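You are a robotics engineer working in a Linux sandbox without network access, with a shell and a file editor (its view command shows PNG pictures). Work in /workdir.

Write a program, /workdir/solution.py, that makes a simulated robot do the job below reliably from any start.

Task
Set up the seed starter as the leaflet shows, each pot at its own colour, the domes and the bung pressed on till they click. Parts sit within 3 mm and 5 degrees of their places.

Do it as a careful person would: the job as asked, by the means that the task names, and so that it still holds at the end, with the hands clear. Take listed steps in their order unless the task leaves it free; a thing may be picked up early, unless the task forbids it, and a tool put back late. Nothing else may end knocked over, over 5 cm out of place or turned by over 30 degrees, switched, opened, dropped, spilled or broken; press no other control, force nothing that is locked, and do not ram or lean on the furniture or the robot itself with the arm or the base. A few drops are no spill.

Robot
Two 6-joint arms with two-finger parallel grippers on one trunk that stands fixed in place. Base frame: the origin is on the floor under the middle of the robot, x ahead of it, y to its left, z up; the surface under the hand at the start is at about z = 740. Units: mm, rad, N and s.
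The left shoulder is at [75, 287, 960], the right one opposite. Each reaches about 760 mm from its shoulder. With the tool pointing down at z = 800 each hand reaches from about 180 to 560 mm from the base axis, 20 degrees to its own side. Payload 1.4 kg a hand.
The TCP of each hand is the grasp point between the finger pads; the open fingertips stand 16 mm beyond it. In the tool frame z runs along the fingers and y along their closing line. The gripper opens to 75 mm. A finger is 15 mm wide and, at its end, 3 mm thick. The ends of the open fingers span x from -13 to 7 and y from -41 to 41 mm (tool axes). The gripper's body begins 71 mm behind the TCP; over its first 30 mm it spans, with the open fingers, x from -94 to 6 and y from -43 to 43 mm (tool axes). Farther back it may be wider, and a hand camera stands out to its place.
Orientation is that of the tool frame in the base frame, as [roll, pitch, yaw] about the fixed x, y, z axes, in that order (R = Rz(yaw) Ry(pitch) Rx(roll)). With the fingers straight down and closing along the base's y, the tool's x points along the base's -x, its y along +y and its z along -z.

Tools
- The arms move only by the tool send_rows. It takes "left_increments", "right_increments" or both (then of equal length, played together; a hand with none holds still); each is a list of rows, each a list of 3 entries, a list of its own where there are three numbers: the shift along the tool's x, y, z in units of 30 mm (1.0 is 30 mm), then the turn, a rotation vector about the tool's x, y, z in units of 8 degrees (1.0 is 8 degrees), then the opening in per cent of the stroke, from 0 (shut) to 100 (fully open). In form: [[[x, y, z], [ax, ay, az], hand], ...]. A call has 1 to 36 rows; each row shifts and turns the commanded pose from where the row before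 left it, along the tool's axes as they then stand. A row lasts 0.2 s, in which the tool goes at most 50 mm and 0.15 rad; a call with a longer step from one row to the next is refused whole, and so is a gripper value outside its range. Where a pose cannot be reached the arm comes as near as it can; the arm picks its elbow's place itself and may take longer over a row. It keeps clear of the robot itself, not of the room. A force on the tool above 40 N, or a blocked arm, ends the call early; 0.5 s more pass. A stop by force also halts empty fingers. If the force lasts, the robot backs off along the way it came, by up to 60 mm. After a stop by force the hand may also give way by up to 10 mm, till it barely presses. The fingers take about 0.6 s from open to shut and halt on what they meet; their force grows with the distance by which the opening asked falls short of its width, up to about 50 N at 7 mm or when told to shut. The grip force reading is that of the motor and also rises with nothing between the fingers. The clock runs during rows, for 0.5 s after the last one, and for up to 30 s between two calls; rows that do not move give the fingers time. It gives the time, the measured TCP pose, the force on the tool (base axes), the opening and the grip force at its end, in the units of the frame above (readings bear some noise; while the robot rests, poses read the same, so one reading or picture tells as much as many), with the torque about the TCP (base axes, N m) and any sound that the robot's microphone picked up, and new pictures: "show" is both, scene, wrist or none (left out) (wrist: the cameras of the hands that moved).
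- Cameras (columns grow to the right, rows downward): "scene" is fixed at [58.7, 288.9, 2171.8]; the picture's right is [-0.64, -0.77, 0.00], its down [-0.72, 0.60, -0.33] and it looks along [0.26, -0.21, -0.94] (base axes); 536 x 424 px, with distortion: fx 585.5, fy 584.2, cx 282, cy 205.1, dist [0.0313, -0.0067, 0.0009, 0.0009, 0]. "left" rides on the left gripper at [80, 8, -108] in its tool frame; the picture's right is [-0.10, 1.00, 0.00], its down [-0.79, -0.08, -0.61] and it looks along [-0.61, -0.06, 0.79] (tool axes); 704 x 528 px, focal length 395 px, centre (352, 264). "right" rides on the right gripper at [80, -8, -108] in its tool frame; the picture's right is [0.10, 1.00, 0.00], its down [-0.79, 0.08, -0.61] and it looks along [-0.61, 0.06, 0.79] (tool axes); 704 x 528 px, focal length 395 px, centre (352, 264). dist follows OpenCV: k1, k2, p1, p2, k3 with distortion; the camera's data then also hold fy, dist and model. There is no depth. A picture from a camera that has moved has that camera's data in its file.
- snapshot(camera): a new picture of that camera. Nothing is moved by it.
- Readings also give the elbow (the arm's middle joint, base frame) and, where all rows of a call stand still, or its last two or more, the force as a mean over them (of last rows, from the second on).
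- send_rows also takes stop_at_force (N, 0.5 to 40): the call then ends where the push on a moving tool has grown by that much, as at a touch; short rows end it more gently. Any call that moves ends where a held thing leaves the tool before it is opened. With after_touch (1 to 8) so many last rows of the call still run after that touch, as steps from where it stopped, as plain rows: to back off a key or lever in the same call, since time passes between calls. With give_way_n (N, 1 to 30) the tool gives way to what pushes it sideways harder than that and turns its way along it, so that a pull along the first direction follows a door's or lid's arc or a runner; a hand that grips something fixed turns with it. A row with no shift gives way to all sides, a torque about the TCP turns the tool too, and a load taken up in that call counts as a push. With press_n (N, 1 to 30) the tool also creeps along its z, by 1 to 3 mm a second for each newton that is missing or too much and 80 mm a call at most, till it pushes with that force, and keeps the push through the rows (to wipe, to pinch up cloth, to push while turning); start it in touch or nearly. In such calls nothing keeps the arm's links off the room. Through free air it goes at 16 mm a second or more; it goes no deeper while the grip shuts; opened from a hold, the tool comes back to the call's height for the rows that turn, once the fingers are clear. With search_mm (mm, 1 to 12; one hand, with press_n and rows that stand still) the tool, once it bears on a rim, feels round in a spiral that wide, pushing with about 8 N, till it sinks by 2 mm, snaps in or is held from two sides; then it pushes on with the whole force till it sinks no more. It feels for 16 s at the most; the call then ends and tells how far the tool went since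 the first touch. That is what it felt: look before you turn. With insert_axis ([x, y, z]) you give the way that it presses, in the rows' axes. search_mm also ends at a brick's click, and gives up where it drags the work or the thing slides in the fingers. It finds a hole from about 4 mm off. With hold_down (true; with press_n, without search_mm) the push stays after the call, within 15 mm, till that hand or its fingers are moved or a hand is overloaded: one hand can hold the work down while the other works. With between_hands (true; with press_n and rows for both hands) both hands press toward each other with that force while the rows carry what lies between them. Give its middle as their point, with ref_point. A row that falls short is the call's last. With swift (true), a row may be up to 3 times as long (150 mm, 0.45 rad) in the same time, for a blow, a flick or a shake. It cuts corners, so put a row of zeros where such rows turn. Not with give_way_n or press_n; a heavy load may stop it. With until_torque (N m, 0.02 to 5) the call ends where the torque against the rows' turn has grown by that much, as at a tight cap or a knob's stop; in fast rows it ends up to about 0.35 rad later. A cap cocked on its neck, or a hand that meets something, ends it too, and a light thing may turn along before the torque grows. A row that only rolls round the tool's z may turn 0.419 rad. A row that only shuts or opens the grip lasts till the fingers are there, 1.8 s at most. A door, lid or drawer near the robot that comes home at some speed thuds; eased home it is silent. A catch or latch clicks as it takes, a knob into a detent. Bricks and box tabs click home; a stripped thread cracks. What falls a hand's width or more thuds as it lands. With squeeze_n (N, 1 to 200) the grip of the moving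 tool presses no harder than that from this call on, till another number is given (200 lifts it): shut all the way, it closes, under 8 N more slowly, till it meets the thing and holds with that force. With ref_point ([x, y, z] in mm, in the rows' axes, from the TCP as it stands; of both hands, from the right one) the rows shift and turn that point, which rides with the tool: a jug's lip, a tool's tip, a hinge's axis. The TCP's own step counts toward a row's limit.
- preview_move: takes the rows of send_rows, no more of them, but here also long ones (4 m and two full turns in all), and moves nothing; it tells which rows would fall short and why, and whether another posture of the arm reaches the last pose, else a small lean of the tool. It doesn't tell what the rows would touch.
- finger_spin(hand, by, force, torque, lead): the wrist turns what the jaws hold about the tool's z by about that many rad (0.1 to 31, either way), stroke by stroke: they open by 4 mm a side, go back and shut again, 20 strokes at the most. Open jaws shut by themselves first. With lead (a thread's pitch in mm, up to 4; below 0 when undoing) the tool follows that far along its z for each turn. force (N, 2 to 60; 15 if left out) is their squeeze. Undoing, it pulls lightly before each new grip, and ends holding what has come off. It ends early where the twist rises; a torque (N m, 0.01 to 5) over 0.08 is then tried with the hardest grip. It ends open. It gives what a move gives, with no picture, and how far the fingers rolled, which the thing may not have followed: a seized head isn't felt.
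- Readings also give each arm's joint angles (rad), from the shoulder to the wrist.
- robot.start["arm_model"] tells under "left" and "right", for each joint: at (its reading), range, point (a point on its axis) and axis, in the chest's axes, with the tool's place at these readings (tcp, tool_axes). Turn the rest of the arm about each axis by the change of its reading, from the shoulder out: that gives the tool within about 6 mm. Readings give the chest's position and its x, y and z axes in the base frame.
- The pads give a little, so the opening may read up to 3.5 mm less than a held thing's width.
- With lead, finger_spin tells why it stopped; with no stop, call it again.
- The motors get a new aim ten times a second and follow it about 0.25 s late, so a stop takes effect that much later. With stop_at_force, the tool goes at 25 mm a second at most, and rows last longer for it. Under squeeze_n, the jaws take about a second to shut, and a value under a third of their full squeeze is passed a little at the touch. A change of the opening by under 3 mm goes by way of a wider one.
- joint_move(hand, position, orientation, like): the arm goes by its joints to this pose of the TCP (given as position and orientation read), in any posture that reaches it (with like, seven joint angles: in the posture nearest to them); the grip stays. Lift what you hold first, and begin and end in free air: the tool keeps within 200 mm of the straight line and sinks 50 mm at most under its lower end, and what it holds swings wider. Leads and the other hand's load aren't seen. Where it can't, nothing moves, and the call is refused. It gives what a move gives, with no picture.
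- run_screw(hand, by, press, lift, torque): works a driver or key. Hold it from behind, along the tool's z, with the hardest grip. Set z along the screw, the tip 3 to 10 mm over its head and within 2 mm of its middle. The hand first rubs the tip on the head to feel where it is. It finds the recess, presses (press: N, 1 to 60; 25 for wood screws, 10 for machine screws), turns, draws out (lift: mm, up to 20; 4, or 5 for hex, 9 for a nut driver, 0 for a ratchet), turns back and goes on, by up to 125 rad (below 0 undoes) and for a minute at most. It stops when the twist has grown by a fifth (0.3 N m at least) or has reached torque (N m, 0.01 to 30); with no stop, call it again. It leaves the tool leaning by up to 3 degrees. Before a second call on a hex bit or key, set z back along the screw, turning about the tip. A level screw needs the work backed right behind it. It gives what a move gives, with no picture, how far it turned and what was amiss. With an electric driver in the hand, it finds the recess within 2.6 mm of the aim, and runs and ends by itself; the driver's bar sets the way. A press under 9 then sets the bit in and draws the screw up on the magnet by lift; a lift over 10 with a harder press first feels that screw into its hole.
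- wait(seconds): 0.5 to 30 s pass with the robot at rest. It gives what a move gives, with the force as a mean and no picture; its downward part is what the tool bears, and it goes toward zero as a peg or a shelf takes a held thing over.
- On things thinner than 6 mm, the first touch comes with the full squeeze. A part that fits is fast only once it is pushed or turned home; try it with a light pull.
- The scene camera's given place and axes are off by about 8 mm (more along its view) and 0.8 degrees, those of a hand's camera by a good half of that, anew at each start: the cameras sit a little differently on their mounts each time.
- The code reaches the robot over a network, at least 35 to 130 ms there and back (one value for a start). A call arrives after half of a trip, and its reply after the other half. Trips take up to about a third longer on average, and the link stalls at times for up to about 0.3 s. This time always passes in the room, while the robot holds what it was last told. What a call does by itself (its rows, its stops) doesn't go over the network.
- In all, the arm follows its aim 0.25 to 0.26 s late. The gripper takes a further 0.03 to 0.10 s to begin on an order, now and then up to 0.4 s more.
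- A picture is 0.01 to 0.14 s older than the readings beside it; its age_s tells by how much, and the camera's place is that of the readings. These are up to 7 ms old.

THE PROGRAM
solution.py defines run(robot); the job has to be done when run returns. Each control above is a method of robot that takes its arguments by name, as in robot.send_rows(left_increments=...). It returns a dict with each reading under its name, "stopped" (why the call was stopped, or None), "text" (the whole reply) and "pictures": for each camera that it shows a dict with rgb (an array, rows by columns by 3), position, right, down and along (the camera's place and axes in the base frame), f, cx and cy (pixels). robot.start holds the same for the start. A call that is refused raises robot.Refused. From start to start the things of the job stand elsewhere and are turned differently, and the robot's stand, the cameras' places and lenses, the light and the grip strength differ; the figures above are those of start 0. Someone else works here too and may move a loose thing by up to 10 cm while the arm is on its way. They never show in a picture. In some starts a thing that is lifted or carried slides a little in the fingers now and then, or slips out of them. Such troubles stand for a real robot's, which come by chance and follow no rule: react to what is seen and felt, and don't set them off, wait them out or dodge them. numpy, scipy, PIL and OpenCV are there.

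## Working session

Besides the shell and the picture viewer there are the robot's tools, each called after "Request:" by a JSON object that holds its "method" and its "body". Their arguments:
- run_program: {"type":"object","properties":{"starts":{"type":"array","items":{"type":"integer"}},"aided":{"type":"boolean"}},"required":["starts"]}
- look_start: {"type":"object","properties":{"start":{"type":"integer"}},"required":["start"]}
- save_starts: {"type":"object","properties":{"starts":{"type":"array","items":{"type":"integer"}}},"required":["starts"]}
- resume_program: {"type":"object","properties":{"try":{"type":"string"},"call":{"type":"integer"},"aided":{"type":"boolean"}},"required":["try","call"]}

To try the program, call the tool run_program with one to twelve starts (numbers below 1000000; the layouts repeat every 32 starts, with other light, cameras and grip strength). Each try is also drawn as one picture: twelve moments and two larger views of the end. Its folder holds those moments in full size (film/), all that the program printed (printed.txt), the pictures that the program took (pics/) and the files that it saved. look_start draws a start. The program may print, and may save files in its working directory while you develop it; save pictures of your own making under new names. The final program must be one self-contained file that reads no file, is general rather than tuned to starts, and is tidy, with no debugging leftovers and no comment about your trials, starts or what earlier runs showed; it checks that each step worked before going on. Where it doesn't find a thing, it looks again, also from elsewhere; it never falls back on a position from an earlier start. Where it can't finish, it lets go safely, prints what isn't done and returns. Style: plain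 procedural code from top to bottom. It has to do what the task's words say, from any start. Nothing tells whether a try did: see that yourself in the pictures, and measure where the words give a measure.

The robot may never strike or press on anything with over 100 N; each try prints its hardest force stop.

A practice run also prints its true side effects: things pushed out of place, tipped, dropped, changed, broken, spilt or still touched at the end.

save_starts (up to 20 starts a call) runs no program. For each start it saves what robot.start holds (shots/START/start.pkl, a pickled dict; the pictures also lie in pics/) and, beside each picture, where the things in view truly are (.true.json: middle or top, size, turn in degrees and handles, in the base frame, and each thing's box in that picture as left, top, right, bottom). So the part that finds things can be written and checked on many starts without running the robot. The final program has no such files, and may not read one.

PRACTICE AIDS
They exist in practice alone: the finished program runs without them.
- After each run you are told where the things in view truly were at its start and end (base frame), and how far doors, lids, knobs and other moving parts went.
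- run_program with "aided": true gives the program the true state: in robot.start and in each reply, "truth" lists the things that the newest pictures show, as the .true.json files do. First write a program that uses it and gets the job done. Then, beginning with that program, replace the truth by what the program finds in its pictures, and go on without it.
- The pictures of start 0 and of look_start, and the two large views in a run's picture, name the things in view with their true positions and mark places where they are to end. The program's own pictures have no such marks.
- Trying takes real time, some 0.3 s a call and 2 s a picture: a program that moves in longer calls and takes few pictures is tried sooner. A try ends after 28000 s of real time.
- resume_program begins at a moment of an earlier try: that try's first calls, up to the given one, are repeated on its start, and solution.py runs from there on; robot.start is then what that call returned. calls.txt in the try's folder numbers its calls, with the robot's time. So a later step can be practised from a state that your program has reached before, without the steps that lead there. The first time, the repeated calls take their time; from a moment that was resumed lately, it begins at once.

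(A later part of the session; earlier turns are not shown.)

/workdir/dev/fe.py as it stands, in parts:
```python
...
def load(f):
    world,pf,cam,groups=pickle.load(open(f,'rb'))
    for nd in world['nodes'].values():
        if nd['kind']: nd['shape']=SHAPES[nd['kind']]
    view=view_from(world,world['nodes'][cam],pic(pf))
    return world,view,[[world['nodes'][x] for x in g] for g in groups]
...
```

```bash
cd /workdir; cat src/40_handle* src/50_main*; cat dev/trace.py dev/hooks.py
```

```text
# ---------------------------------------------------------------- taking and placing

# For each kind: the hand; the spot that it takes, at the height of the fingertips; the width there;
# the opening on the way there and on letting go; and the squeeze.
GRIPS = {"float": ("right", (0, 0, 45), 7.8, 50, 30, 25),
         "deck": ("left", (-8, -4, 0.3), 19, 42, 36, 200),
         "block": ("right", (0, 0, 46.5), 41.6, 70, 58, 6),
         "dome": ("right", (0, 0, 51.5), 15.6, 50, 40, 200),
         "bung": ("right", (0, 0, 12.5), 23.2, 55, 36, 200),
         **{colour: ("left", (0, 0, 37), 49.4, 75, 62, 20) for colour in COLOURS}}
# For each kind: the heights over its seat at which it enters something, each with the miss allowed there.
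GATES = {"float": ((RING_TOP - TROUGH_FLOOR, 1.3),), "block": ((POT_RIM - POT_FLOOR, 2.5),), "bung": ((8, 1.3),),
         "deck": ((TROUGH_FLOOR + 78 - DECK_SEAT, 2.0), (TROUGH_RIM - DECK_SEAT, 1.5)),
         "dome": ((POT_FLOOR + 57 - DOME_SEAT, 3.0), (POT_RIM - DOME_SEAT, 1.8)),
         **{colour: ((30, 2.5),) for colour in COLOURS}}
PAD = np.array([0.0, 0.0, 10.0])


def weights_for(kind, height):
    """How much a miss counts along x, y and z, and a turn about them, for a part of this kind."""
    return np.diag([1, 1, height, 130, 60, 110] if kind == "deck" else [1, 1, height, 35, 35, 3])


def grip_pose(kind, lean):
    """The pose of the tool on a part that it takes at this lean."""
    axes = leaning(0, lean)
    return pose(GRIPS[kind][1] + UP * (axes @ (PAD - FINGER_CORNER))[2] - axes @ PAD, axes)


def bodies_of(world, without):
    """The solid bodies of the parts that stand, each with its part's pose."""
    return [(body, part["pose"]) for part in standing(world) if part is not without
            for body in part["shape"] if "planes" in body]


def crowding(world, tool, opening, part):
    """How badly the gripper at this pose would crowd the other parts."""
    corners = np.array([[6, 0, 17], [6, 3, 17], [-8, 0, 15], [-8, 3, 15], [6, 8, -10], [-31, 8, -10], [-31, 0, -10],
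                        [6, 23, -48], [-54, 23, -40], [-54, 0, -40]], float) + [0, opening / 2, 0]
    corners = np.vstack([corners, [[x, 48, -58] for x in (8, -40, -94)], [[x, 20, z] for x in (60, 100) for z in (-90, -125)]])
    corners = np.vstack([corners, (corners[2:] + corners[:-2]) / 2])
    points = carry(tool, np.vstack([corners, corners * [1, -1, 1]]))
    gaps = [(carry(inv(place), points) @ body["planes"][:, :3].T + body["planes"][:, 3]).max(1).min()
            for body, place in bodies_of(world, part) if body["reach"] < 120]
    return (np.maximum(10 - np.array(gaps), 0) ** 2).sum()


def best_yaw(world, hand, part, place, grip, opening, height):
    """The cost and the best turn of a part at a place for a hand that has it in this grip, or None if it is
    out of reach there or at that height above. The deck's turn is given."""
    direct = heading_to(hand, place[:3, 3])
    options = []
    for yaw in [yaw_of(place)] if part["kind"] == "deck" else direct + np.linspace(-0.6, 0.6, 9):
        tool = upright(place[:3, 3], yaw) @ grip
        options.append((crowding(world, tool, opening, part) + 40 * (yaw - direct) ** 2, yaw, tool))
    for cost, yaw, tool in sorted(options, key=lambda option: option[0])[:3]:
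        if reachable(hand, shifted(tool, UP * (height - place[2, 3]))) and reachable(hand, tool):
            return cost, yaw
    return None


def headroom(world, start, end, part):
    """The height at which a part's foot passes over everything on the straight way between two points."""
    tops = [BOARD, start[2], end[2]]
    for body, place in bodies_of(world, part):
        centre = carry(place, body["centre"])
        along = np.clip((centre - start)[:2] @ (end - start)[:2] / (norm((end - start)[:2]) ** 2 + 1), 0, 1)
        if norm((start + along * (end - start) - centre)[:2]) < body["reach"] + SIZES[part["kind"]][1] + 25:
            tops.append(centre[2] + (body["profile"][-1, 1] - body["profile"][0, 1]) / 2)
    return max(tops) + 24


def holds(world, hand, part):
    return -4.5 < hand["opening"] - GRIPS[part["kind"]][2] < 3 and world["reply"][hand["name"] + "_grip_force"] > 2


def has_helper(kind):
    """Whether the other hand's camera watches a part of this kind go in. Pots have room enough without."""
    return kind not in COLOURS


def place_helper(world, helper, kind, seat):
    """Set the idle hand where its camera sees the seat from the side, or out of the way."""
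    point = carry(seat, [0, -80 * (kind == "deck"), GATES[kind][-1][0]])
    target = view_pose(point, -0.9 * helper["side"], 25, 340, 18, -0.2 * helper["side"])
    if not has_helper(kind):
        park(world, helper)
    elif distance(helper["pose"], target) > 45:
        travel(world, helper, target)


def choose_grip(world, hand, part, seat):
    """The grip with the least lean that reaches both the part and its seat, and the part's turn for it."""
    kind, options = part["kind"], []
    height = headroom(world, part["pose"][:3, 3], seat[:3, 3], part)
    for lean in range(16, 62, 3):
        grip = grip_pose(kind, lean)
        there = best_yaw(world, hand, part, seat, grip, GRIPS[kind][4], height)
        here = there and best_yaw(world, hand, part, part["pose"], grip, GRIPS[kind][3], height - 10)
        if here:
            options.append((here[0] + there[0] + 2 * lean, lean, here[1]))
            if here[0] + there[0] < 10 or len(options) > 3:
                break
    check(options, f"the {kind} is out of reach")
    return min(options)[1:]


def look_at_held(world, hand, part, cameras):
    """Measure how the held part sits in the fingers and stands to the rest, with these hands' cameras."""
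    check(holds(world, hand, part), f"the {part['kind']} has slipped out")
    flat, pivot = part["kind"] == "deck", GRIPS[part["kind"]][1]
    loosen(world, part, (0.7, 0.5, 0.7, 1.5, 1.5, flat), pivot)
    for camera in cameras:
        view = look(world, camera)
        if camera is hand and not shows(part, 0.65):
            loosen(world, part, (4, 1, 4, 5, 10, 4 * flat), pivot)
            fit(world, view, [[part]])
            check(shows(part, 0.4), f"the {part['kind']} is not seen in the fingers")


def pick(world, hand, part, seat):
    """Take a part so that it can be put in its seat, and lift it."""
    kind, helper = part["kind"], other_hand(world, hand)
    _, spot, _, opening, _, squeeze = GRIPS[kind]
    lean, yaw = choose_grip(world, hand, part, seat)

    def place():
        return upright(part["pose"][:3, 3], yaw_of(part["pose"]) if kind == "deck" else yaw)

    def target(rise):
        return shifted(place() @ grip_pose(kind, lean), UP * rise)

    def confirm():
        view = look(world, hand)
        if not shows(part):
            part["lost"] = not find_in(world, view, part)
            raise Trouble(f"the {kind} is not where it was")

    top = max(SIZES[kind][2] - spot[2], 10) * (kind != "deck")
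    hand["grip"] = 100 * opening / STROKE
    if norm((helper["pose"] - target(0))[:2, 3]) < 220:
        park(world, helper)
    travel(world, hand, target(top + 50))
    if part["parent"] is None:
        place_helper(world, helper, kind, seat)
    confirm()
    move(world, hand, [target(top + 18)], pace=15)
    confirm()
    bring(world, hand, hand, target(top + 8), weights_for(kind, 0.1), 3)
    bring(world, hand, hand, target(0), weights_for(kind, 0.8), 1.8, free=kind != "deck")
    confirm()
    bring(world, hand, hand, target(0), weights_for(kind, 0.8), 1.8, free=kind != "deck")
    relax(world, hand)
    set_grip(world, hand, 0, squeeze_n=squeeze)
    check(holds(world, hand, part), f"the fingers missed the {kind}")
    part["home"] = place() if part["parent"] is None else part["home"]
    set_node(world, part, hand, place(), (1.2, 2, 0.7, 1, 1, 2 * (kind == "deck")))
    move(world, hand, [shifted(hand["pose"], UP * 30)], pace=8)
    look_at_held(world, hand, part, [hand])


def carry_over(world, hand, part, goal):
    """Carry the held part upright over everything to above a pose. Gives the part's turn there."""
    height = headroom(world, part["pose"][:3, 3], goal[:3, 3], part)
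    best = best_yaw(world, hand, part, goal, inv(part["local"]), GRIPS[part["kind"]][4], height)
    yaw = best[1] if best else yaw_of(goal) if part["kind"] == "deck" else heading_to(hand, goal[:3, 3])
    ends = [upright([*part["pose"][:2, 3], height], yaw_of(part["pose"])), upright([*goal[:2, 3], height], yaw)]
    move(world, hand, [end @ inv(part["local"]) for end in ends], pace=22)
    return yaw


def insert(world, hand, part, holder, spot):
    """Carry the held part over its seat and let it down into it, all the way."""
    kind = part["kind"]
    cameras = [hand, other_hand(world, hand)] if has_helper(kind) else [hand]

    def target(rise):
        place = holder["pose"] @ pose(spot + UP * rise)
        return place if kind == "deck" else upright(place[:3, 3], yaw)

    def rise():
        return (part["pose"] - target(0))[2, 3]

    def line_up(gate, tolerance):
        """Set the part a little over the gate, on the arc along which the shoulder will lower it."""
        arc = slopes_at(*hand["model"][:2], target(gate)[:3, 3])[:, 1]
        weights = weights_for(kind, 0.22) @ (np.eye(6) - np.outer(arc / arc[2] - np.eye(6)[2], np.eye(6)[2]))
        bring(world, hand, part, twisted(target(gate - 1), 8 * arc / arc[2], target(gate)[:3, 3]), weights, tolerance)

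    def enters(gate):
        lower(world, hand, part["pose"][:3, 3], max(rise() - gate, 0) + 5)
        for radius in (5, 8):
            if rise() > gate - 3:
                feel_round(world, hand, part["pose"][:3, 3], target(0)[:3, 3], radius)
        return rise() < gate - 3

    yaw = carry_over(world, hand, part, holder["pose"] @ pose(spot))
    look_at_held(world, hand, part, cameras)
    for gate, allowed in GATES[kind]:
        for attempt in range(4):
            if rise() > gate + 35:
                move(world, hand, [target(gate + 20) @ inv(part["local"])], pace=12)
            if attempt:
                ease(world, hand, part, shifted(part["pose"], UP * 8), weights_for(kind, 1), free=False)
            line_up(gate, allowed + 1)
            if attempt or allowed < 2.5:
                look_at_held(world, hand, part, cameras)
            line_up(gate, allowed)
            if enters(gate):
                break
        else:
            raise Trouble(f"the {kind} does not go in")
    for _ in range(4):
        if rise() > 1.5:
            ease(world, hand, part, target(max(rise() - 22, -2)), weights_for(kind, 0.5), free=False)
    check(holds(world, hand, part), f"the {kind} has slipped out")


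def press_home(world, hand, part, clicks):
    """Press the held part down, harder and harder until a click is heard."""
    force = 0
    while force < 22 and (world["clicks"] == clicks or not force):
        press(world, hand, part["pose"][:3, 3], force, force + 4)
        force += 4
    press(world, hand, part["pose"][:3, 3], force, 0)


def let_go(world, hand, part, holder):
    relax(world, hand)
    set_grip(world, hand, GRIPS[part["kind"]][4])
    set_node(world, part, holder, part["pose"], (1.5, 1.5, 2, 2, 2, part["kind"] == "deck"))
    ease(world, hand, hand, shifted(hand["pose"], UP * 20), weights_for(part["kind"], 0.3))
    move(world, hand, [shifted(hand["pose"], UP * 25)], pace=15)


def seated(part, holder, spot):
    offset = inv(holder["pose"] @ pose(spot)) @ part["pose"]
    return norm(offset[:2, 3]) < 3.5 and abs(offset[2, 3]) < 2.5 and lean_of(offset) < 4


# ---------------------------------------------------------------- the job


def next_part(world, kind, holder):
    """The loose part of this kind that is nearest to where it is to go."""
    loose = [node for node in world["nodes"].values() if node["kind"] == kind and node["parent"] is None]
    return min(loose, key=lambda part: (part["lost"], norm((part["pose"] - holder["pose"])[:2, 3])))


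def get_clear(world, hand, part):
    """After a trouble, keep hold of what is held; otherwise open the hand and lift it clear."""
    if part["parent"] is hand and holds(world, hand, part):
        return
    if part["parent"] is hand:
        set_node(world, part, None, upright([*part["pose"][:2, 3], BOARD]), np.zeros(6))
        part["lost"] = True
    relax(world, hand)
    if hand["grip"] == 0:
        set_grip(world, hand, GRIPS[part["kind"]][3])


def fit_part(world, kind, holder, spot):
    """Put one part of this kind in its seat on the holder, and see that it sits there."""
    hand, part, spot = world["nodes"][GRIPS[kind][0]], next_part(world, kind, holder), np.array(spot, float)
    for _ in range(6):
        try:
            if part["lost"]:
                locate(world, hand, part)
            if part["parent"] is not hand:
                pick(world, hand, part, holder["pose"] @ pose(spot))
            clicks = world["clicks"]
            insert(world, hand, part, holder, spot)
            if kind in ("dome", "bung"):
                press_home(world, hand, part, clicks)
            let_go(world, hand, part, holder)
            under = holder
            while under is not None:
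                loosen(world, under, (0.7, 0.7, 0.1, 0.1, 0.1, 0.2))
                under = under["parent"]
            look(world, hand)
            if has_helper(kind):
                look(world, other_hand(world, hand))
            check(seated(part, holder, spot), f"the {kind} does not sit right")
            check(kind not in ("dome", "bung") or world["clicks"] > clicks, f"the {kind} did not click")
            return
        except Trouble as trouble:
            print(f"Trying again: {trouble}.")
            get_clear(world, hand, part)
    raise Trouble(f"the {kind} could not be put in")


def run(robot):
    world = make_world(robot)
    nodes = world["nodes"]
    try:
        for name in HANDS:
            learn_camera(world, nodes[name])
            park(world, nodes[name])
        survey(world)
        colours = read_labels(world, nodes["left"])
        fit_part(world, "float", nodes["trough"], (*STEM_HOLE, TROUGH_FLOOR))
        fit_part(world, "deck", nodes["trough"], (0, 0, DECK_SEAT))
        for colour, hole in zip(colours, POT_HOLES):
            fit_part(world, colour, nodes["deck"], (*hole, POT_SEAT))
        for kind, height in (("block", POT_FLOOR), ("dome", DOME_SEAT)):
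            for colour in colours:
                fit_part(world, kind, nodes[colour], (0, 0, height))
        fit_part(world, "bung", nodes["deck"], (*FILLER_HOLE, BUNG_SEAT))
        print("The seed starter is set up.")
    except Trouble as trouble:
        print(f"Not done: {trouble}.")
    for name in HANDS:
        park(world, nodes[name])


def state(world, hand):
    r = world["reply"]; n = hand["name"]
    return f"F {r[n+'_force']} open {r[n+'_opening']} gf {r[n+'_grip_force']} elb {hand['angles'][2]:.2f}"
def _tw(t): return f"{t[:3]} {np.degrees(t[3:])}"
_ease, _move, _press, _choose, _set_grip, _fit_part, _look_at_held, _seated, _run, _survey, _insert = ease, move, press, choose_grip, set_grip, fit_part, look_at_held, seated, run, survey, insert
_send_angles = send_angles
def send_angles(world, hand, path, **k):
    DEV["path"] = path; return _send_angles(world, hand, path, **k)
def ease(world, hand, thing, target, weights, free=True):
    q = hand["angles"].copy(); b = twist_between(target, thing["pose"]); DEV["path"] = None; w = friction(hand); l0 = lags(hand); _ease(world, hand, thing, target, weights, free)
    if DEV["path"] is None: return
    if free: DEV.setdefault("eases", []).append(dict(hand=hand["name"], thing=thing["name"], q0=q, q1=hand["angles"].copy(), path=np.array(DEV["path"]), sag=np.zeros(6), w=w, l0=l0, J=hand["model"][1], before=b, after=twist_between(target, thing["pose"])))
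    print(f" {DEV['calls']} ease{'' if free else '!'} {thing['name']} {b[:3]} -> {_tw(twist_between(target, thing['pose']))} {''.join('+' if d > .0015 else '-' if d < -.0015 else '.' for d in hand['angles'] - q)} F {world['reply'][hand['name']+'_force']}")
def move(world, hand, targets, *a, **k):
    r = _move(world, hand, targets, *a, **k)
    print(f" {DEV['calls']} move {hand['name']} {targets[-1][:3,3].round()} err {_tw(twist_between(targets[-1], hand['pose']))} elb {hand['angles'][2]:.2f}"); return r
def press(world, hand, point, a, b):
    r = _press(world, hand, point, a, b); print(f" {DEV['calls']} press {b} z {hand['pose'][2,3]:.1f}", state(world, hand)); return r
def choose_grip(world, hand, part, seat):
    t = time.time(); r = _choose(world, hand, part, seat); print(f" grip {part['name']} lean {r[0]} yaw {r[1]:.2f} {time.time()-t:.1f}s"); return r
def set_grip(world, hand, opening, **k):
    r = _set_grip(world, hand, opening, **k); print(f" {DEV['calls']} set_grip {opening}", state(world, hand)); return r
def look_at_held(world, hand, part, cameras):
    before = part["local"].copy(); _look_at_held(world, hand, part, cameras); d = inv(before) @ part["local"]
    print(f"  held {part['name']} change {carry(d, GRIPS[part['kind']][1]) - GRIPS[part['kind']][1]} {np.degrees(turn_of(d[:3,:3]))} open {hand['opening']}")
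def seated(part, holder, spot):
    r = _seated(part, holder, spot); print("  seated", r, part["name"], rel(part, holder["pose"] @ pose(spot))); compare(DEV["world"], [part, holder]); return r
def survey(world):
    DEV["world"] = world; _survey(world); compare(world); print("  lost:", [n for n, p in world["nodes"].items() if p["lost"]])
def insert(world, hand, part, holder, spot):
    save_world(world, "held%d" % DEV["calls"]); _insert(world, hand, part, holder, spot)
def fit_part(world, kind, holder, spot):
    DEV["world"] = world; print("=====", kind, "on", holder["name"]); save_world(world, "at%d" % DEV["calls"]); _fit_part(world, kind, holder, spot)
def run(robot):
    try: _run(Spy(robot))
    finally: dump_log(); print("real time %.0f" % (time.time() - DEV["t0"]))
_lower, _feel_round = lower, feel_round
def _held(world, hand): return [p for p in parts_of(world) if p["parent"] is hand][0]
def lower(world, hand, point, depth):
    q = hand["angles"].copy(); p = point.copy(); _lower(world, hand, point, depth)
    print(f" {DEV['calls']} lower {depth:.1f} moved {_held(world, hand)['pose'][:3,3] - p} dq {(hand['angles'] - q) * 1000} F {world['reply'][hand['name']+'_force']}")
def feel_round(world, hand, point, centre, radius):
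    p = point.copy(); _feel_round(world, hand, point, centre, radius)
    print(f" {DEV['calls']} feel {radius} {p - centre} -> {_held(world, hand)['pose'][:3,3] - centre} F {world['reply'][hand['name']+'_force']}")


# ================================================================ DEV HOOKS
import pickle, os, time
np.set_printoptions(precision=1, suppress=True, linewidth=200)
DEV = {"calls": 0, "log": [], "t0": time.time(), "n": 0}
def draw_view(view, things, others, sc=1., reach=3):
    im = cv2.resize(np.clip(view['rgb'], 0, 255).astype(np.uint8)[..., ::-1], None, fx=sc, fy=sc, interpolation=cv2.INTER_CUBIC).copy()
    for t in things:
        e = outline(view, t, others if t["kind"] else []); d, s = find_edges(view, e, reach)
        for p, dd, ss in zip(e['pixels'], d, s):
            c = (0, 0, 255) if ss < .12 else (0, 255, 0) if abs(dd) < 1 else (0, 255, 255)
            cv2.circle(im, tuple(((p + .5) * sc * 16 - 8).astype(int).tolist()), 14, c, -1, cv2.LINE_AA, 4)
    return im
class Spy:
    def __init__(s, robot): s.r = robot; s.start = robot.start; s.Refused = robot.Refused
    def __getattr__(s, name):
        f = getattr(s.r, name)
        def call(*a, **k):
            r = f(*a, **k); DEV["calls"] += 1
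            DEV["log"].append((name, k, {q: v for q, v in r.items() if q not in ("pictures", "left", "right", "scene")}))
            if r.get("truth"): DEV["truth"] = r["truth"]
            extra = [l for l in r.get("text", "").split("\n") if l and not l.startswith(("left_", "right_", "right joints", "left joints", "time_s", "chest", "Picture", "picture"))]
            if DEV.get("text") or r.get("stopped") or any(w in r.get("text", "").lower() for w in ("sound", "reach", "heard", "commanded")): print("   call", DEV["calls"], name, r.get("stopped"), extra)
            return r
        return call
def save_world(world, tag):
    robot = world.pop("robot"); reply = world.pop("reply")
    pickle.dump((world, DEV["calls"]), open(f"w_{tag}.pkl", "wb")); world["robot"] = robot; world["reply"] = reply
    print("== checkpoint", tag, "call", DEV["calls"], "time", reply.get("time_s"), "real %.0f" % (time.time() - DEV["t0"]))
def load_world(robot, path):
    world, DEV["calls"] = pickle.load(open(path, "rb")); world["robot"] = robot; take_reply(world, robot.start)
    DEV["world"] = world
    for p in [n for n in world["nodes"].values() if n["kind"]]: p["shape"] = SHAPES[p["kind"]]
    return world
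def dump_log(): pickle.dump(DEV["log"], open("log.pkl", "wb")); pickle.dump(DEV.get("eases"), open("eases.pkl", "wb"))
_fit = fit
def fit(world, view, groups, *a, **k):
    nodes = [n for g in groups for n in g]
    before = {n["name"]: inv(view["node"]["pose"]) @ n["pose"] for n in nodes}
    t = time.time()
    result = _fit(world, view, groups, *a, **k)
    DEV["n"] += 1
    view["camera"] = view["node"]["pose"]
    others = [world["nodes"][h] for h in HANDS] + [p for p in parts_of(world) if not p.get("lost")]
    scene = view["node"]["name"].startswith("scene")
    im = draw_view(view, nodes, others, 2. if scene else 1.5)
    name = f"v{DEV['calls']:03d}_{view['node']['name'][:5].strip()}"
    while os.path.exists(name + ".jpg"): name += "x"
    cv2.imwrite(name + ".jpg", im if scene else im[::-1, ::-1], [cv2.IMWRITE_JPEG_QUALITY, 88])
    print(f"  fit {name} {time.time()-t:.1f}s", " ".join(f"{n['name']}:{n['support']:.2f}/{n['seen']:.0f}/{norm((inv(view['camera']) @ n['pose'] - before[n['name']])[:3, 3]):.1f}" for n in nodes if n["seen"] > 2 and (n["support"] < .6 or n["kind"] in ("trough", None) or n["parent"] is not None or DEV.get("all"))))
    return result
TRUE_NAME = {'seed starter trough': 'trough', 'water level float': 'float', 'seed starter deck': 'deck', 'purple starter pot': 'purple', 'orange starter pot': 'orange', 'blue starter pot': 'blue', 'compost block': 'block', 'seedling dome': 'dome', 'filler bung': 'bung'}
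def compare(world, parts=None):
    T = DEV.get("truth") or []
    if isinstance(T, dict): T = T.get("things", T)
    out = []
    for p in parts or parts_of(world):
        c = carry(p["pose"], [0, 0, SIZES[p["kind"]][2] / 2])
        m = [t for t in T if TRUE_NAME.get(t["name"]) == p["kind"]]
        if m:
            t = min(m, key=lambda t: norm(np.array(t["centre"]) - c))
            out.append(f"{p['name']} {c - t['centre']} tilt {lean_of(p['pose']):.1f}/{t['tilt']}" + (f" yaw {np.degrees(yaw_of(p['pose'])) - 90 - t['yaw']:.1f}" if p["kind"] in ("deck", "trough") else ""))
    print("  vs truth:", "; ".join(out))
def rel(a, b):
    m = inv(b["pose"] if isinstance(b, dict) else b) @ (a["pose"] if isinstance(a, dict) else a)
    return f"{m[:3,3].round(1)} rot {np.degrees(turn_of(m[:3,:3])).round(1)}"
```

View /workdir/start0/pics/000_scene.png

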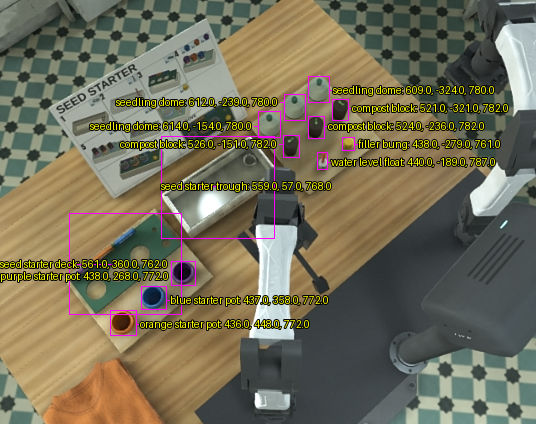

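```bash
cd /workdir; ls runs/020_start3 | head -50; ls runs/020_start3/film; cat dev/replay.py dev/fe.py dev/fe1.py dev/lg.py; python3 - <<'E'
import json,glob
f=sorted(glob.glob('shots/0/pics/*scene*.true.json'))[0]
T=json.load(open(f))
T=T if isinstance(T,list) else T.get('things',T)
for t in T: print(t)
E
```

```text
calls.txt
eases.pkl
film
film.png
log.pkl
pics
printed.txt
solution.py
v002_left.jpg
v005_right.jpg
v007_scene.jpg
v009_left.jpg
v011_left.jpg
v014_right.jpg
v016_right.jpg
v019_left.jpg
v022_right.jpg
v024_right.jpg
v026_right.jpg
v031_right.jpg
v033_right.jpg
v034_left.jpg
v039_right.jpg
v040_left.jpg
v051_right.jpg
v052_left.jpg
v055_left.jpg
v057_left.jpg
v059_left.jpg
v063_left.jpg
v065_left.jpg
v066_right.jpg
v068_left.jpg
v069_right.jpg
v074_left.jpg
v075_right.jpg
v085_left.jpg
v086_right.jpg
v089_left.jpg
v091_left.jpg
v096_left.jpg
v100_left.jpg
v102_left.jpg
v113_left.jpg
v115_left.jpg
v117_left.jpg
v121_left.jpg
v125_left.jpg
v127_left.jpg
v136_left.jpg
00_0s.png
01_39s.png
02_78s.png
03_116s.png
04_174s.png
05_249s.png
06_310s.png
07_425s.png
08_582s.png
09_716s.png
10_841s.png
11_937s.png
# replay.py run_dir : replays a try offline with its own solution.py and stores the state before each fit
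import sys, os, pickle, json, glob, cv2, numpy as np, importlib.util
d=os.path.abspath(sys.argv[1]); tag=os.path.basename(d); n=int(tag.split('start')[1])
log=pickle.load(open(d+'/log.pkl','rb'))
def pic(f):
    p=json.load(open(f[:-4]+'.json')); p['rgb']=cv2.imread(f)[...,::-1].copy(); p['file']=f; return p
pics={c:sorted(glob.glob(f'{d}/pics/*_{c}.png'))[1:] for c in ('left','right','scene')}
class R:
    class Refused(Exception): pass
    def __init__(s): s.start=pickle.load(open(f'/workdir/shots/{n}/start.pkl','rb')); s.i=0
    def __getattr__(s,name):
        def call(**k):
            nm,kk,r=log[s.i]; s.i+=1
            assert nm==name and kk.get('show')==k.get('show'),(s.i,nm,name)
            r=dict(r); r['pictures']={}
            c='scene' if name=='snapshot' else ('left' if 'left_increments' in k else 'right') if k.get('show') else None
            if c: r['pictures'][c]=s.last=pic(pics[c].pop(0))
            return r
        return call
os.makedirs('/tmp/replay/'+tag,exist_ok=True); os.chdir('/tmp/replay/'+tag)
src=open(d+'/solution.py').read(); M={}; exec(src,M)
robot=R(); f0=M['_fit']
def fit(world,view,groups,*a,**k):
    if not a and not k and groups[0] and groups[0][0]['kind']:
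        rb=world.pop('robot'); 
        sh={x:nd['shape'] for x,nd in world['nodes'].items() if nd['kind']}
        for x in sh: world['nodes'][x]['shape']=None
        pickle.dump((world,robot.last['file'],view['node']['name'],[[x['name'] for x in g] for g in groups]),open(f'/tmp/fits/{tag}_{robot.i:03d}_{len(groups[0])}.pkl','wb'))
        world['robot']=rb
        for x in sh: world['nodes'][x]['shape']=sh[x]
    return f0(world,view,groups,*a,**k)
M['fit']=fit
M['run'](robot)
import sys, os, pickle, json, glob, cv2, numpy as np, time
exec("".join(open(f).read() for f in sorted(glob.glob('/workdir/src/*.py'))))
np.set_printoptions(precision=1, suppress=True, linewidth=200)
def pic(f):
    p=json.load(open(f[:-4]+'.json')); p['rgb']=cv2.imread(f)[...,::-1].copy(); return p
def load(f):
    world,pf,cam,groups=pickle.load(open(f,'rb'))
    for nd in world['nodes'].values():
        if nd['kind']: nd['shape']=SHAPES[nd['kind']]
    view=view_from(world,world['nodes'][cam],pic(pf))
    return world,view,[[world['nodes'][x] for x in g] for g in groups]
def draw_view(view, things, others, sc=1., reach=3):
    im = cv2.resize(np.clip(view['rgb'], 0, 255).astype(np.uint8)[..., ::-1], None, fx=sc, fy=sc, interpolation=cv2.INTER_CUBIC).copy()
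    for t in things:
        e = outline(view, t, others if t["kind"] else []); d, s = find_edges(view, e, reach)
        for p, dd, ss in zip(e['pixels'], d, s):
            c = (0, 0, 255) if ss < .12 else (0, 255, 0) if abs(dd) < 1 else (0, 255, 255)
            cv2.circle(im, tuple(((p + .5) * sc * 16 - 8).astype(int).tolist()), 14, c, -1, cv2.LINE_AA, 4)
    return im
def show(world,view,groups,name,sc=1.5):
    view['camera']=view['node']['pose']
    cv2.imwrite(name,draw_view(view,[n for g in groups for n in g],[world['nodes'][h] for h in HANDS]+parts_of(world),sc)[::-1,::-1])
def total(groups): return sum(n['seen']*n['support'] for g in groups for n in g), sum(n['seen'] for g in groups for n in g)
exec(open('/workdir/dev/fe.py').read())
files=sorted(glob.glob('/tmp/fits/*.pkl'))[int(sys.argv[1])::2]
for f in files:
    out=[]
    for k in (dict(),dict(rough=False),dict(rough=False,reaches=(4,3,2.5,2,2))):
        w,v,g=load(f); t=time.time(); fit(w,v,g,**k); out.append(total(g))
    s=np.array([o[0] for o in out])
    if s.max()-s[0]>0.04*s.max() or s.max()<0.5*out[0][1]: print(os.path.basename(f),s,'of %.0f'%out[0][1])
import pickle,sys,numpy as np
log=pickle.load(open(sys.argv[1]+'/log.pkl','rb')); h=sys.argv[2]
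for i in range(int(sys.argv[3]),int(sys.argv[4])+1):
    n,k,r=log[i-1]
    rows=k.get(h+'_increments'); 
    print(i,n,len(rows) if rows else None, np.round(np.sum([x[0] for x in rows],0)*30,1) if rows else '', rows[-1][2] if rows else '', r[h+'_position'], r[h+'_force'], r[h+'_opening'], r[h+'_grip_force'], np.round(np.array(r[h+'_joint angles'])[[0,1,3,4,5,6]],3), r.get('stopped'), r.get('heard'), r['time_s'])
{'name': 'seed starter trough', 'centre': [559.0, 57.0, 768.0], 'size': [276.0, 126.0, 56.0], 'yaw': -94.0, 'tilt': 0, 'foot_top_z': [740.0, 796.0], 'box': [161, 136, 274, 238]}
{'name': 'water level float', 'centre': [440.0, -189.0, 787.0], 'size': [25.0, 25.0, 78.0], 'yaw': -92.0, 'tilt': 0, 'foot_top_z': [748.0, 826.0], 'box': [317, 152, 327, 169]}
{'name': 'seed starter deck', 'centre': [561.0, 360.0, 762.0], 'size': [262.0, 112.0, 28.0], 'yaw': -89.0, 'tilt': 0, 'foot_top_z': [748.0, 776.0], 'box': [69, 213, 181, 314]}
{'name': 'purple starter pot', 'centre': [438.0, 268.0, 772.0], 'size': [57.0, 57.0, 48.0], 'yaw': -89.0, 'tilt': 0, 'foot_top_z': [748.0, 796.0], 'box': [171, 261, 195, 285]}
{'name': 'compost block', 'centre': [526.0, -151.0, 782.0], 'size': [41.0, 41.0, 68.0], 'yaw': -92.0, 'tilt': 0, 'foot_top_z': [748.0, 816.0], 'box': [283, 135, 299, 157]}
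{'name': 'orange starter pot', 'centre': [436.0, 448.0, 772.0], 'size': [57.0, 57.0, 48.0], 'yaw': -89.0, 'tilt': 0, 'foot_top_z': [748.0, 796.0], 'box': [110, 310, 136, 335]}
{'name': 'compost block', 'centre': [524.0, -236.0, 782.0], 'size': [41.0, 41.0, 68.0], 'yaw': -42.0, 'tilt': 0, 'foot_top_z': [748.0, 816.0], 'box': [308, 116, 324, 138]}
{'name': 'blue starter pot', 'centre': [437.0, 358.0, 772.0], 'size': [57.0, 57.0, 48.0], 'yaw': -89.0, 'tilt': 0, 'foot_top_z': [748.0, 796.0], 'box': [141, 286, 166, 309]}
{'name': 'compost block', 'centre': [521.0, -321.0, 782.0], 'size': [41.0, 41.0, 68.0], 'yaw': 8.0, 'tilt': 0, 'foot_top_z': [748.0, 816.0], 'box': [332, 99, 348, 120]}
{'name': 'seedling dome', 'centre': [614.0, -154.0, 780.0], 'size': [56.0, 56.0, 64.0], 'yaw': -92.0, 'tilt': 0, 'foot_top_z': [748.0, 812.0], 'box': [258, 111, 280, 137]}
{'name': 'seedling dome', 'centre': [612.0, -239.0, 780.0], 'size': [56.0, 56.0, 64.0], 'yaw': -92.0, 'tilt': 0, 'foot_top_z': [748.0, 812.0], 'box': [284, 94, 305, 120]}
{'name': 'seedling dome', 'centre': [609.0, -324.0, 780.0], 'size': [56.0, 56.0, 64.0], 'yaw': -92.0, 'tilt': 0, 'foot_top_z': [748.0, 812.0], 'box': [308, 76, 329, 102]}
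{'name': 'filler bung', 'centre': [438.0, -279.0, 761.0], 'size': [31.0, 31.0, 26.0], 'yaw': -92.0, 'tilt': 0, 'foot_top_z': [748.0, 774.0], 'box': [342, 137, 354, 150]}
```

View /workdir/runs/020_start3/film.png

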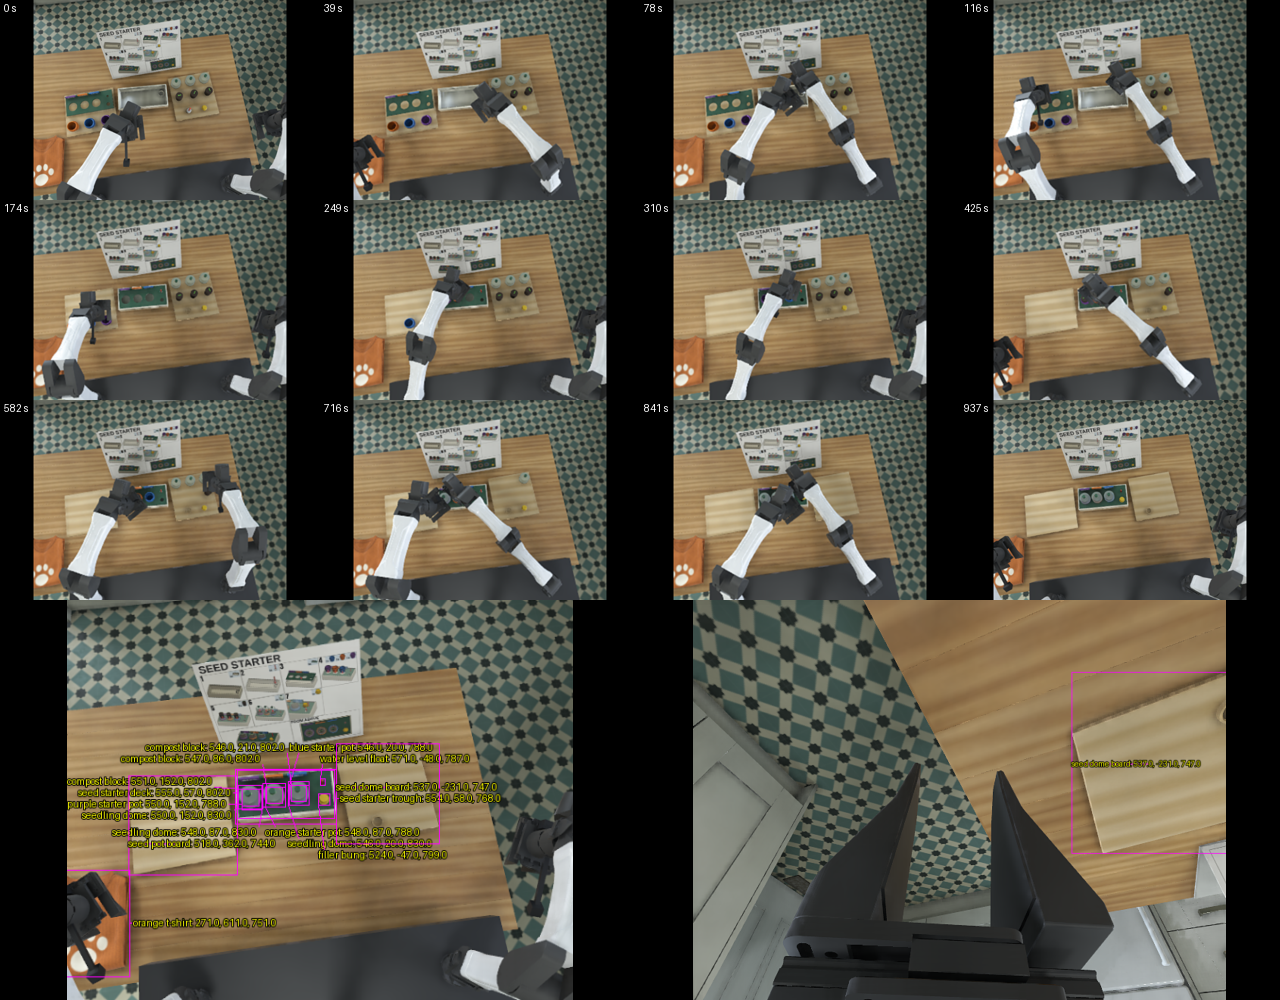

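```bash
cd /workdir; grep -v "^ *[0-9]* \(ease\|move\)" runs/020_start3/printed.txt | cut -c1-220 | head -120
```

```text
  fit v002_left 0.2s left finger 1:0.95/44/11.6 left finger -1:0.98/44/11.6
  fit v005_right 0.2s right finger 1:1.00/44/3.3 right finger -1:0.77/44/3.3
  fit v007_scene 0.5s trough:0.91/97/8.5
  fit v009_left 1.3s trough:0.77/180/25.5
  fit v011_left 1.2s trough:0.93/211/3.6
  fit v014_right 1.4s trough:0.95/135/30.8
  fit v016_right 1.0s trough:0.98/210/5.2
  vs truth: trough [1.5 0.2 0.2] tilt 0.1/0 yaw -0.2; deck [ 3.4  1.2 -0. ] tilt 0.0/0 yaw -0.2; purple [ 2.9  1.3 -0.1] tilt 0.0/0; orange [ 4.1  2.2 -0.1] tilt 0.0/0; blue [3.5 2.2 0. ] tilt 0.0/0; bung [-0.4  1.2  0. 
  lost: []
  fit v019_left 0.5s trough:1.00/98/3.4
===== float on trough
== checkpoint at19 call 19 time 48.5 real 38
 grip float lean 25 yaw 0.28 0.1s
  fit v022_right 0.6s trough:0.90/189/1.8
  fit v024_right 0.6s trough:0.92/160/2.8
  fit v026_right 0.6s trough:0.91/116/1.1
 29 set_grip 0 F [-0.7, 1.2, -0.2] open 6.8 gf 47.1 elb 2.05
  fit v031_right 0.7s trough:0.93/173/1.6 float:0.88/65/2.7
  held float change [ 1.3 -0.3 -0.4] [ 0.1 -1.6 -0. ] open 6.8
== checkpoint held31 call 31 time 73.9 real 56
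  fit v033_right 0.5s trough:0.87/240/5.7 float:0.89/64/0.3
  fit v034_left 1.0s trough:0.94/182/3.6 float:0.77/43/4.6
  held float change [-1.2 -0.4  0.6] [ 0.2 -0.2 -0. ] open 6.8
  fit v039_right 0.5s trough:0.84/285/2.4 float:0.87/63/0.9
  fit v040_left 0.6s trough:0.93/165/0.5 float:0.74/36/1.0
  held float change [-0.4 -0.   0.5] [ 0.  -1.1  0. ] open 6.8
 48 set_grip 30 F [-1.2, -0.7, 0.0] open 29.6 gf 0.0 elb 0.70
  fit v051_right 0.5s trough:0.79/258/3.9 float:0.85/74/4.3
  fit v052_left 0.6s trough:0.91/174/0.4 float:0.93/63/0.8
  seated True float [ 1.1  0.2 -0. ] rot [-0.2 -0.7 45.5]
  vs truth: float [ 1.2  0.3 -0.1] tilt 0.6/0; trough [ 1.6 -0.2  0.1] tilt 0.1/0 yaw -0.3
===== deck on trough
== checkpoint at52 call 52 time 111.0 real 91
 grip deck lean 22 yaw 0.05 0.0s
  fit v055_left 0.3s trough:1.00/38/4.5
  fit v057_left 0.3s trough:1.00/25/1.0
  fit v059_left 0.2s trough:1.00/15/0.2
 61 set_grip 0 F [-0.7, -0.1, 0.5] open 15.2 gf 55.9 elb 1.31
  fit v063_left 0.4s trough:1.00/18/0.7 deck:0.91/404/1.2
  held deck change [ 0.7 -0.7  0.6] [-0.1 -0.  -0.3] open 15.2
== checkpoint held63 call 63 time 129.8 real 105
  fit v065_left 0.5s trough:0.96/28/2.9 deck:0.85/405/0.1
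  fit v066_right 0.8s trough:0.94/144/2.2 orange:0.47/36/3.1 float:0.89/30/2.1 deck:0.75/236/2.5
  held deck change [ 0.  -0.1  0. ] [ 0.  -0.1  0. ] open 15.2
  fit v068_left 0.4s trough:1.00/32/1.8 dome 3:0.45/23/3.3 deck:0.87/405/0.0
  fit v069_right 0.6s trough:0.94/139/0.4 orange:0.20/36/0.7 float:0.74/20/0.4 deck:0.66/253/0.6
  held deck change [-0.  0.  0.] [ 0.  0. -0.] open 15.2
  fit v074_left 0.4s trough:1.00/43/0.7 float:0.97/29/0.8 deck:0.79/396/0.0
  fit v075_right 0.6s trough:0.96/129/0.4 float:0.96/21/0.5 deck:0.63/253/0.5
  held deck change [-0.  0.  0.] [ 0.   0.1 -0.1] open 15.2
 82 set_grip 36 F [2.5, 0.4, -0.8] open 36.4 gf 0.1 elb 0.79
  fit v085_left 0.5s trough:0.95/107/1.6 deck:0.85/402/0.7 dome 3:0.47/37/1.8 float:0.97/37/1.7
  fit v086_right 0.6s trough:0.97/159/0.4 deck:0.62/252/0.5 orange:0.04/36/0.7 blue:0.54/42/0.6 float:1.00/25/0.4
  seated True deck [ 0.5 -0.7 -0.2] rot [-0.2  0.  -0.1]
  vs truth: deck [ 1.   0.5 -0.2] tilt 0.1/0 yaw -0.3; trough [1.4 0.2 0.1] tilt 0.1/0 yaw -0.2
===== purple on deck
== checkpoint at86 call 86 time 165.5 real 140
 grip purple lean 16 yaw -0.08 0.0s
  fit v089_left 0.4s trough:0.97/130/1.6 deck:0.90/183/1.7
  fit v091_left 0.4s trough:0.98/113/0.8 deck:0.92/134/0.7
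  fit v096_left 0.4s trough:0.98/76/1.7 deck:0.89/55/1.7
 98 set_grip 0 F [0.6, -0.5, -0.2] open 48.4 gf 16.1 elb 1.79
  fit v100_left 0.4s trough:0.97/92/0.7 deck:0.90/158/0.7 purple:0.90/136/0.7
  held purple change [0.1 0.8 0. ] [-0.2 -0.1 -0. ] open 48.4
== checkpoint held100 call 100 time 192.3 real 157
  fit v102_left 0.6s trough:0.84/177/1.4 deck:0.82/351/1.3 float:0.98/30/1.5 purple:0.86/136/0.3
  held purple change [-0.2  0.   0.2] [0. 0. 0.] open 48.4
 110 set_grip 62 F [-0.2, -0.6, 0.3] open 62.4 gf 0.0 elb 0.69
  fit v113_left 0.5s trough:0.82/179/1.4 deck:0.92/293/1.7 purple:0.98/127/2.0 float:0.76/35/1.4
  seated True purple [ 0.1 -0.3  0.9] rot [  0.1   0.2 -16. ]
  vs truth: purple [1.6 1.  0.5] tilt 0.3/0; deck [ 1.6  0.1 -0.1] tilt 0.2/0 yaw -0.3
===== orange on deck
== checkpoint at113 call 113 time 214.7 real 178
 grip orange lean 22 yaw 0.37 0.0s
  fit v115_left 0.2s 
  fit v117_left 0.2s 
  fit v121_left 0.2s 
 123 set_grip 0 F [-1.4, -0.3, -0.4] open 48.4 gf 16.6 elb 1.85
  fit v125_left 0.2s orange:0.82/138/0.9
  held orange change [-0.1  0.8 -0.1] [0.1 0.1 0. ] open 48.4
== checkpoint held125 call 125 time 236.4 real 193
  fit v127_left 0.8s trough:0.84/125/2.7 deck:0.89/263/2.3 purple:0.98/50/2.5 float:0.96/30/2.9 orange:0.90/138/0.3
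  held orange change [-0.3 -0.1  0.2] [-0.1  0.   0. ] open 48.4
 133 set_grip 62 F [-0.9, 0.1, -0.5] open 62.4 gf 0.1 elb 0.78
  fit v136_left 0.9s trough:0.92/117/1.3 deck:0.82/150/1.3 purple:0.95/61/1.0 orange:0.99/126/1.3 float:0.93/11/1.6
  seated True orange [ 0.3 -0.6  0.4] rot [  0.   -0.  -66.5]
  vs truth: orange [1.2 0.6 0.2] tilt 0.1/0; deck [ 1.9 -0.1 -0.1] tilt 0.1/0 yaw -0.3
===== blue on deck
== checkpoint at136 call 136 time 263.9 real 216
 grip blue lean 28 yaw 0.15 0.1s
  fit v138_left 0.4s trough:0.99/70/4.3 deck:0.68/22/4.1 purple:0.82/44/3.9
  fit v140_left 0.4s trough:0.97/65/0.5 deck:0.44/21/0.5 purple:0.89/31/0.5
  fit v145_left 0.4s trough:0.97/58/0.8 deck:0.56/16/0.9 purple:1.00/4/0.7
 147 set_grip 0 F [-0.4, 0.7, 0.0] open 48.4 gf 16.5 elb 2.07
  fit v149_left 0.6s trough:0.98/62/0.2 deck:0.33/17/0.2 purple:0.87/14/0.2 blue:0.92/143/0.3
  held blue change [-0.1  0.2  0.1] [ 0.  -0.1 -0. ] open 48.4
== checkpoint held149 call 149 time 287.9 real 233
  fit v151_left 1.0s trough:1.00/75/2.0 deck:0.77/178/1.9 orange:0.98/48/2.4 float:0.95/32/2.1 blue:0.83/144/0.2
  held blue change [-0.2 -0.   0.1] [-0. -0. -0.] open 48.4
 158 set_grip 62 F [-0.2, 0.2, 0.3] open 62.4 gf 0.1 elb 0.77
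  fit v161_left 1.1s trough:0.94/120/0.4 deck:0.90/144/0.5 purple:0.86/7/0.4 orange:0.96/111/0.5 blue:0.96/125/1.6 float:1.00/4/0.7
  seated True blue [ 0.2 -0.5  0.7] rot [ -0.1   0.1 -27. ]
  vs truth: blue [0.6 0.5 0.3] tilt 0.2/0; deck [ 1.8 -0.3 -0.2] tilt 0.0/0 yaw -0.3
===== block on purple
== checkpoint at161 call 161 time 310.7 real 255
 grip block 3 lean 49 yaw 0.32 0.3s
  fit v165_right 1.1s trough:0.98/93/3.4 deck:0.66/101/3.2 purple:1.00/3/3.9 orange:0.63/43/3.5 blue:0.94/99/3.0 float:0.98/35/2.7
  fit v167_right 1.1s trough:0.99/93/1.6 deck:0.59/94/1.6 orange:0.85/40/1.6 blue:0.88/94/1.5 float:0.97/35/1.3
  fit v169_right 0.9s trough:0.91/83/0.9 deck:0.70/64/0.9 purple:0.19/3/0.8 orange:0.41/15/0.9 blue:0.76/52/0.9 float:1.00/6/0.9
 171 set_grip 0 F [0.1, -0.5, 0.6] open 39.6 gf 6.3 elb 2.08
  fit v173_right 0.9s trough:1.00/104/1.0 deck:0.69/98/1.0 purple:1.00/6/0.8 orange:0.90/36/1.0 blue:0.90/92/1.1 float:0.89/35/1.1 block 3:0.94/79/0.9
  held block 3 change [-0.2  0.5  0.5] [ 0.  -0.8  0. ] open 39.6
== checkpoint held173 call 173 time 343.4 real 279
  fit v175_right 0.5s trough:0.59/36/3.4 deck:0.42/28/3.0 purple:1.00/62/3.2 block 3:0.96/79/0.1
  fit v176_left 1.0s trough:0.98/139/2.3 deck:0.42/103/2.0 purple:0.98/86/1.9 orange:0.87/56/2.0 blue:0.99/55/2.2 float:0.96/10/2.6 block 3:1.00/38/3.2
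  held block 3 change [0. 0. 0.] [-0.   0.4  0. ] open 39.6
 183 set_grip 58 F [1.1, 2.0, 0.5] open 57.6 gf 0.1 elb 0.77
  fit v186_right 0.5s trough:0.84/44/1.3 deck:0.48/55/1.3 purple:0.99/79/1.0 orange:0.95/59/1.4 block 3:0.89/34/0.8
  fit v187_left 0.8s trough:0.98/119/0.7 deck:0.20/75/0.4 purple:0.93/53/0.1 orange:1.00/18/0.4 block 3:1.00/15/0.6
  seated True block 3 [-0.2 -0.2  0.7] rot [-0.6  1.2 60. ]
```

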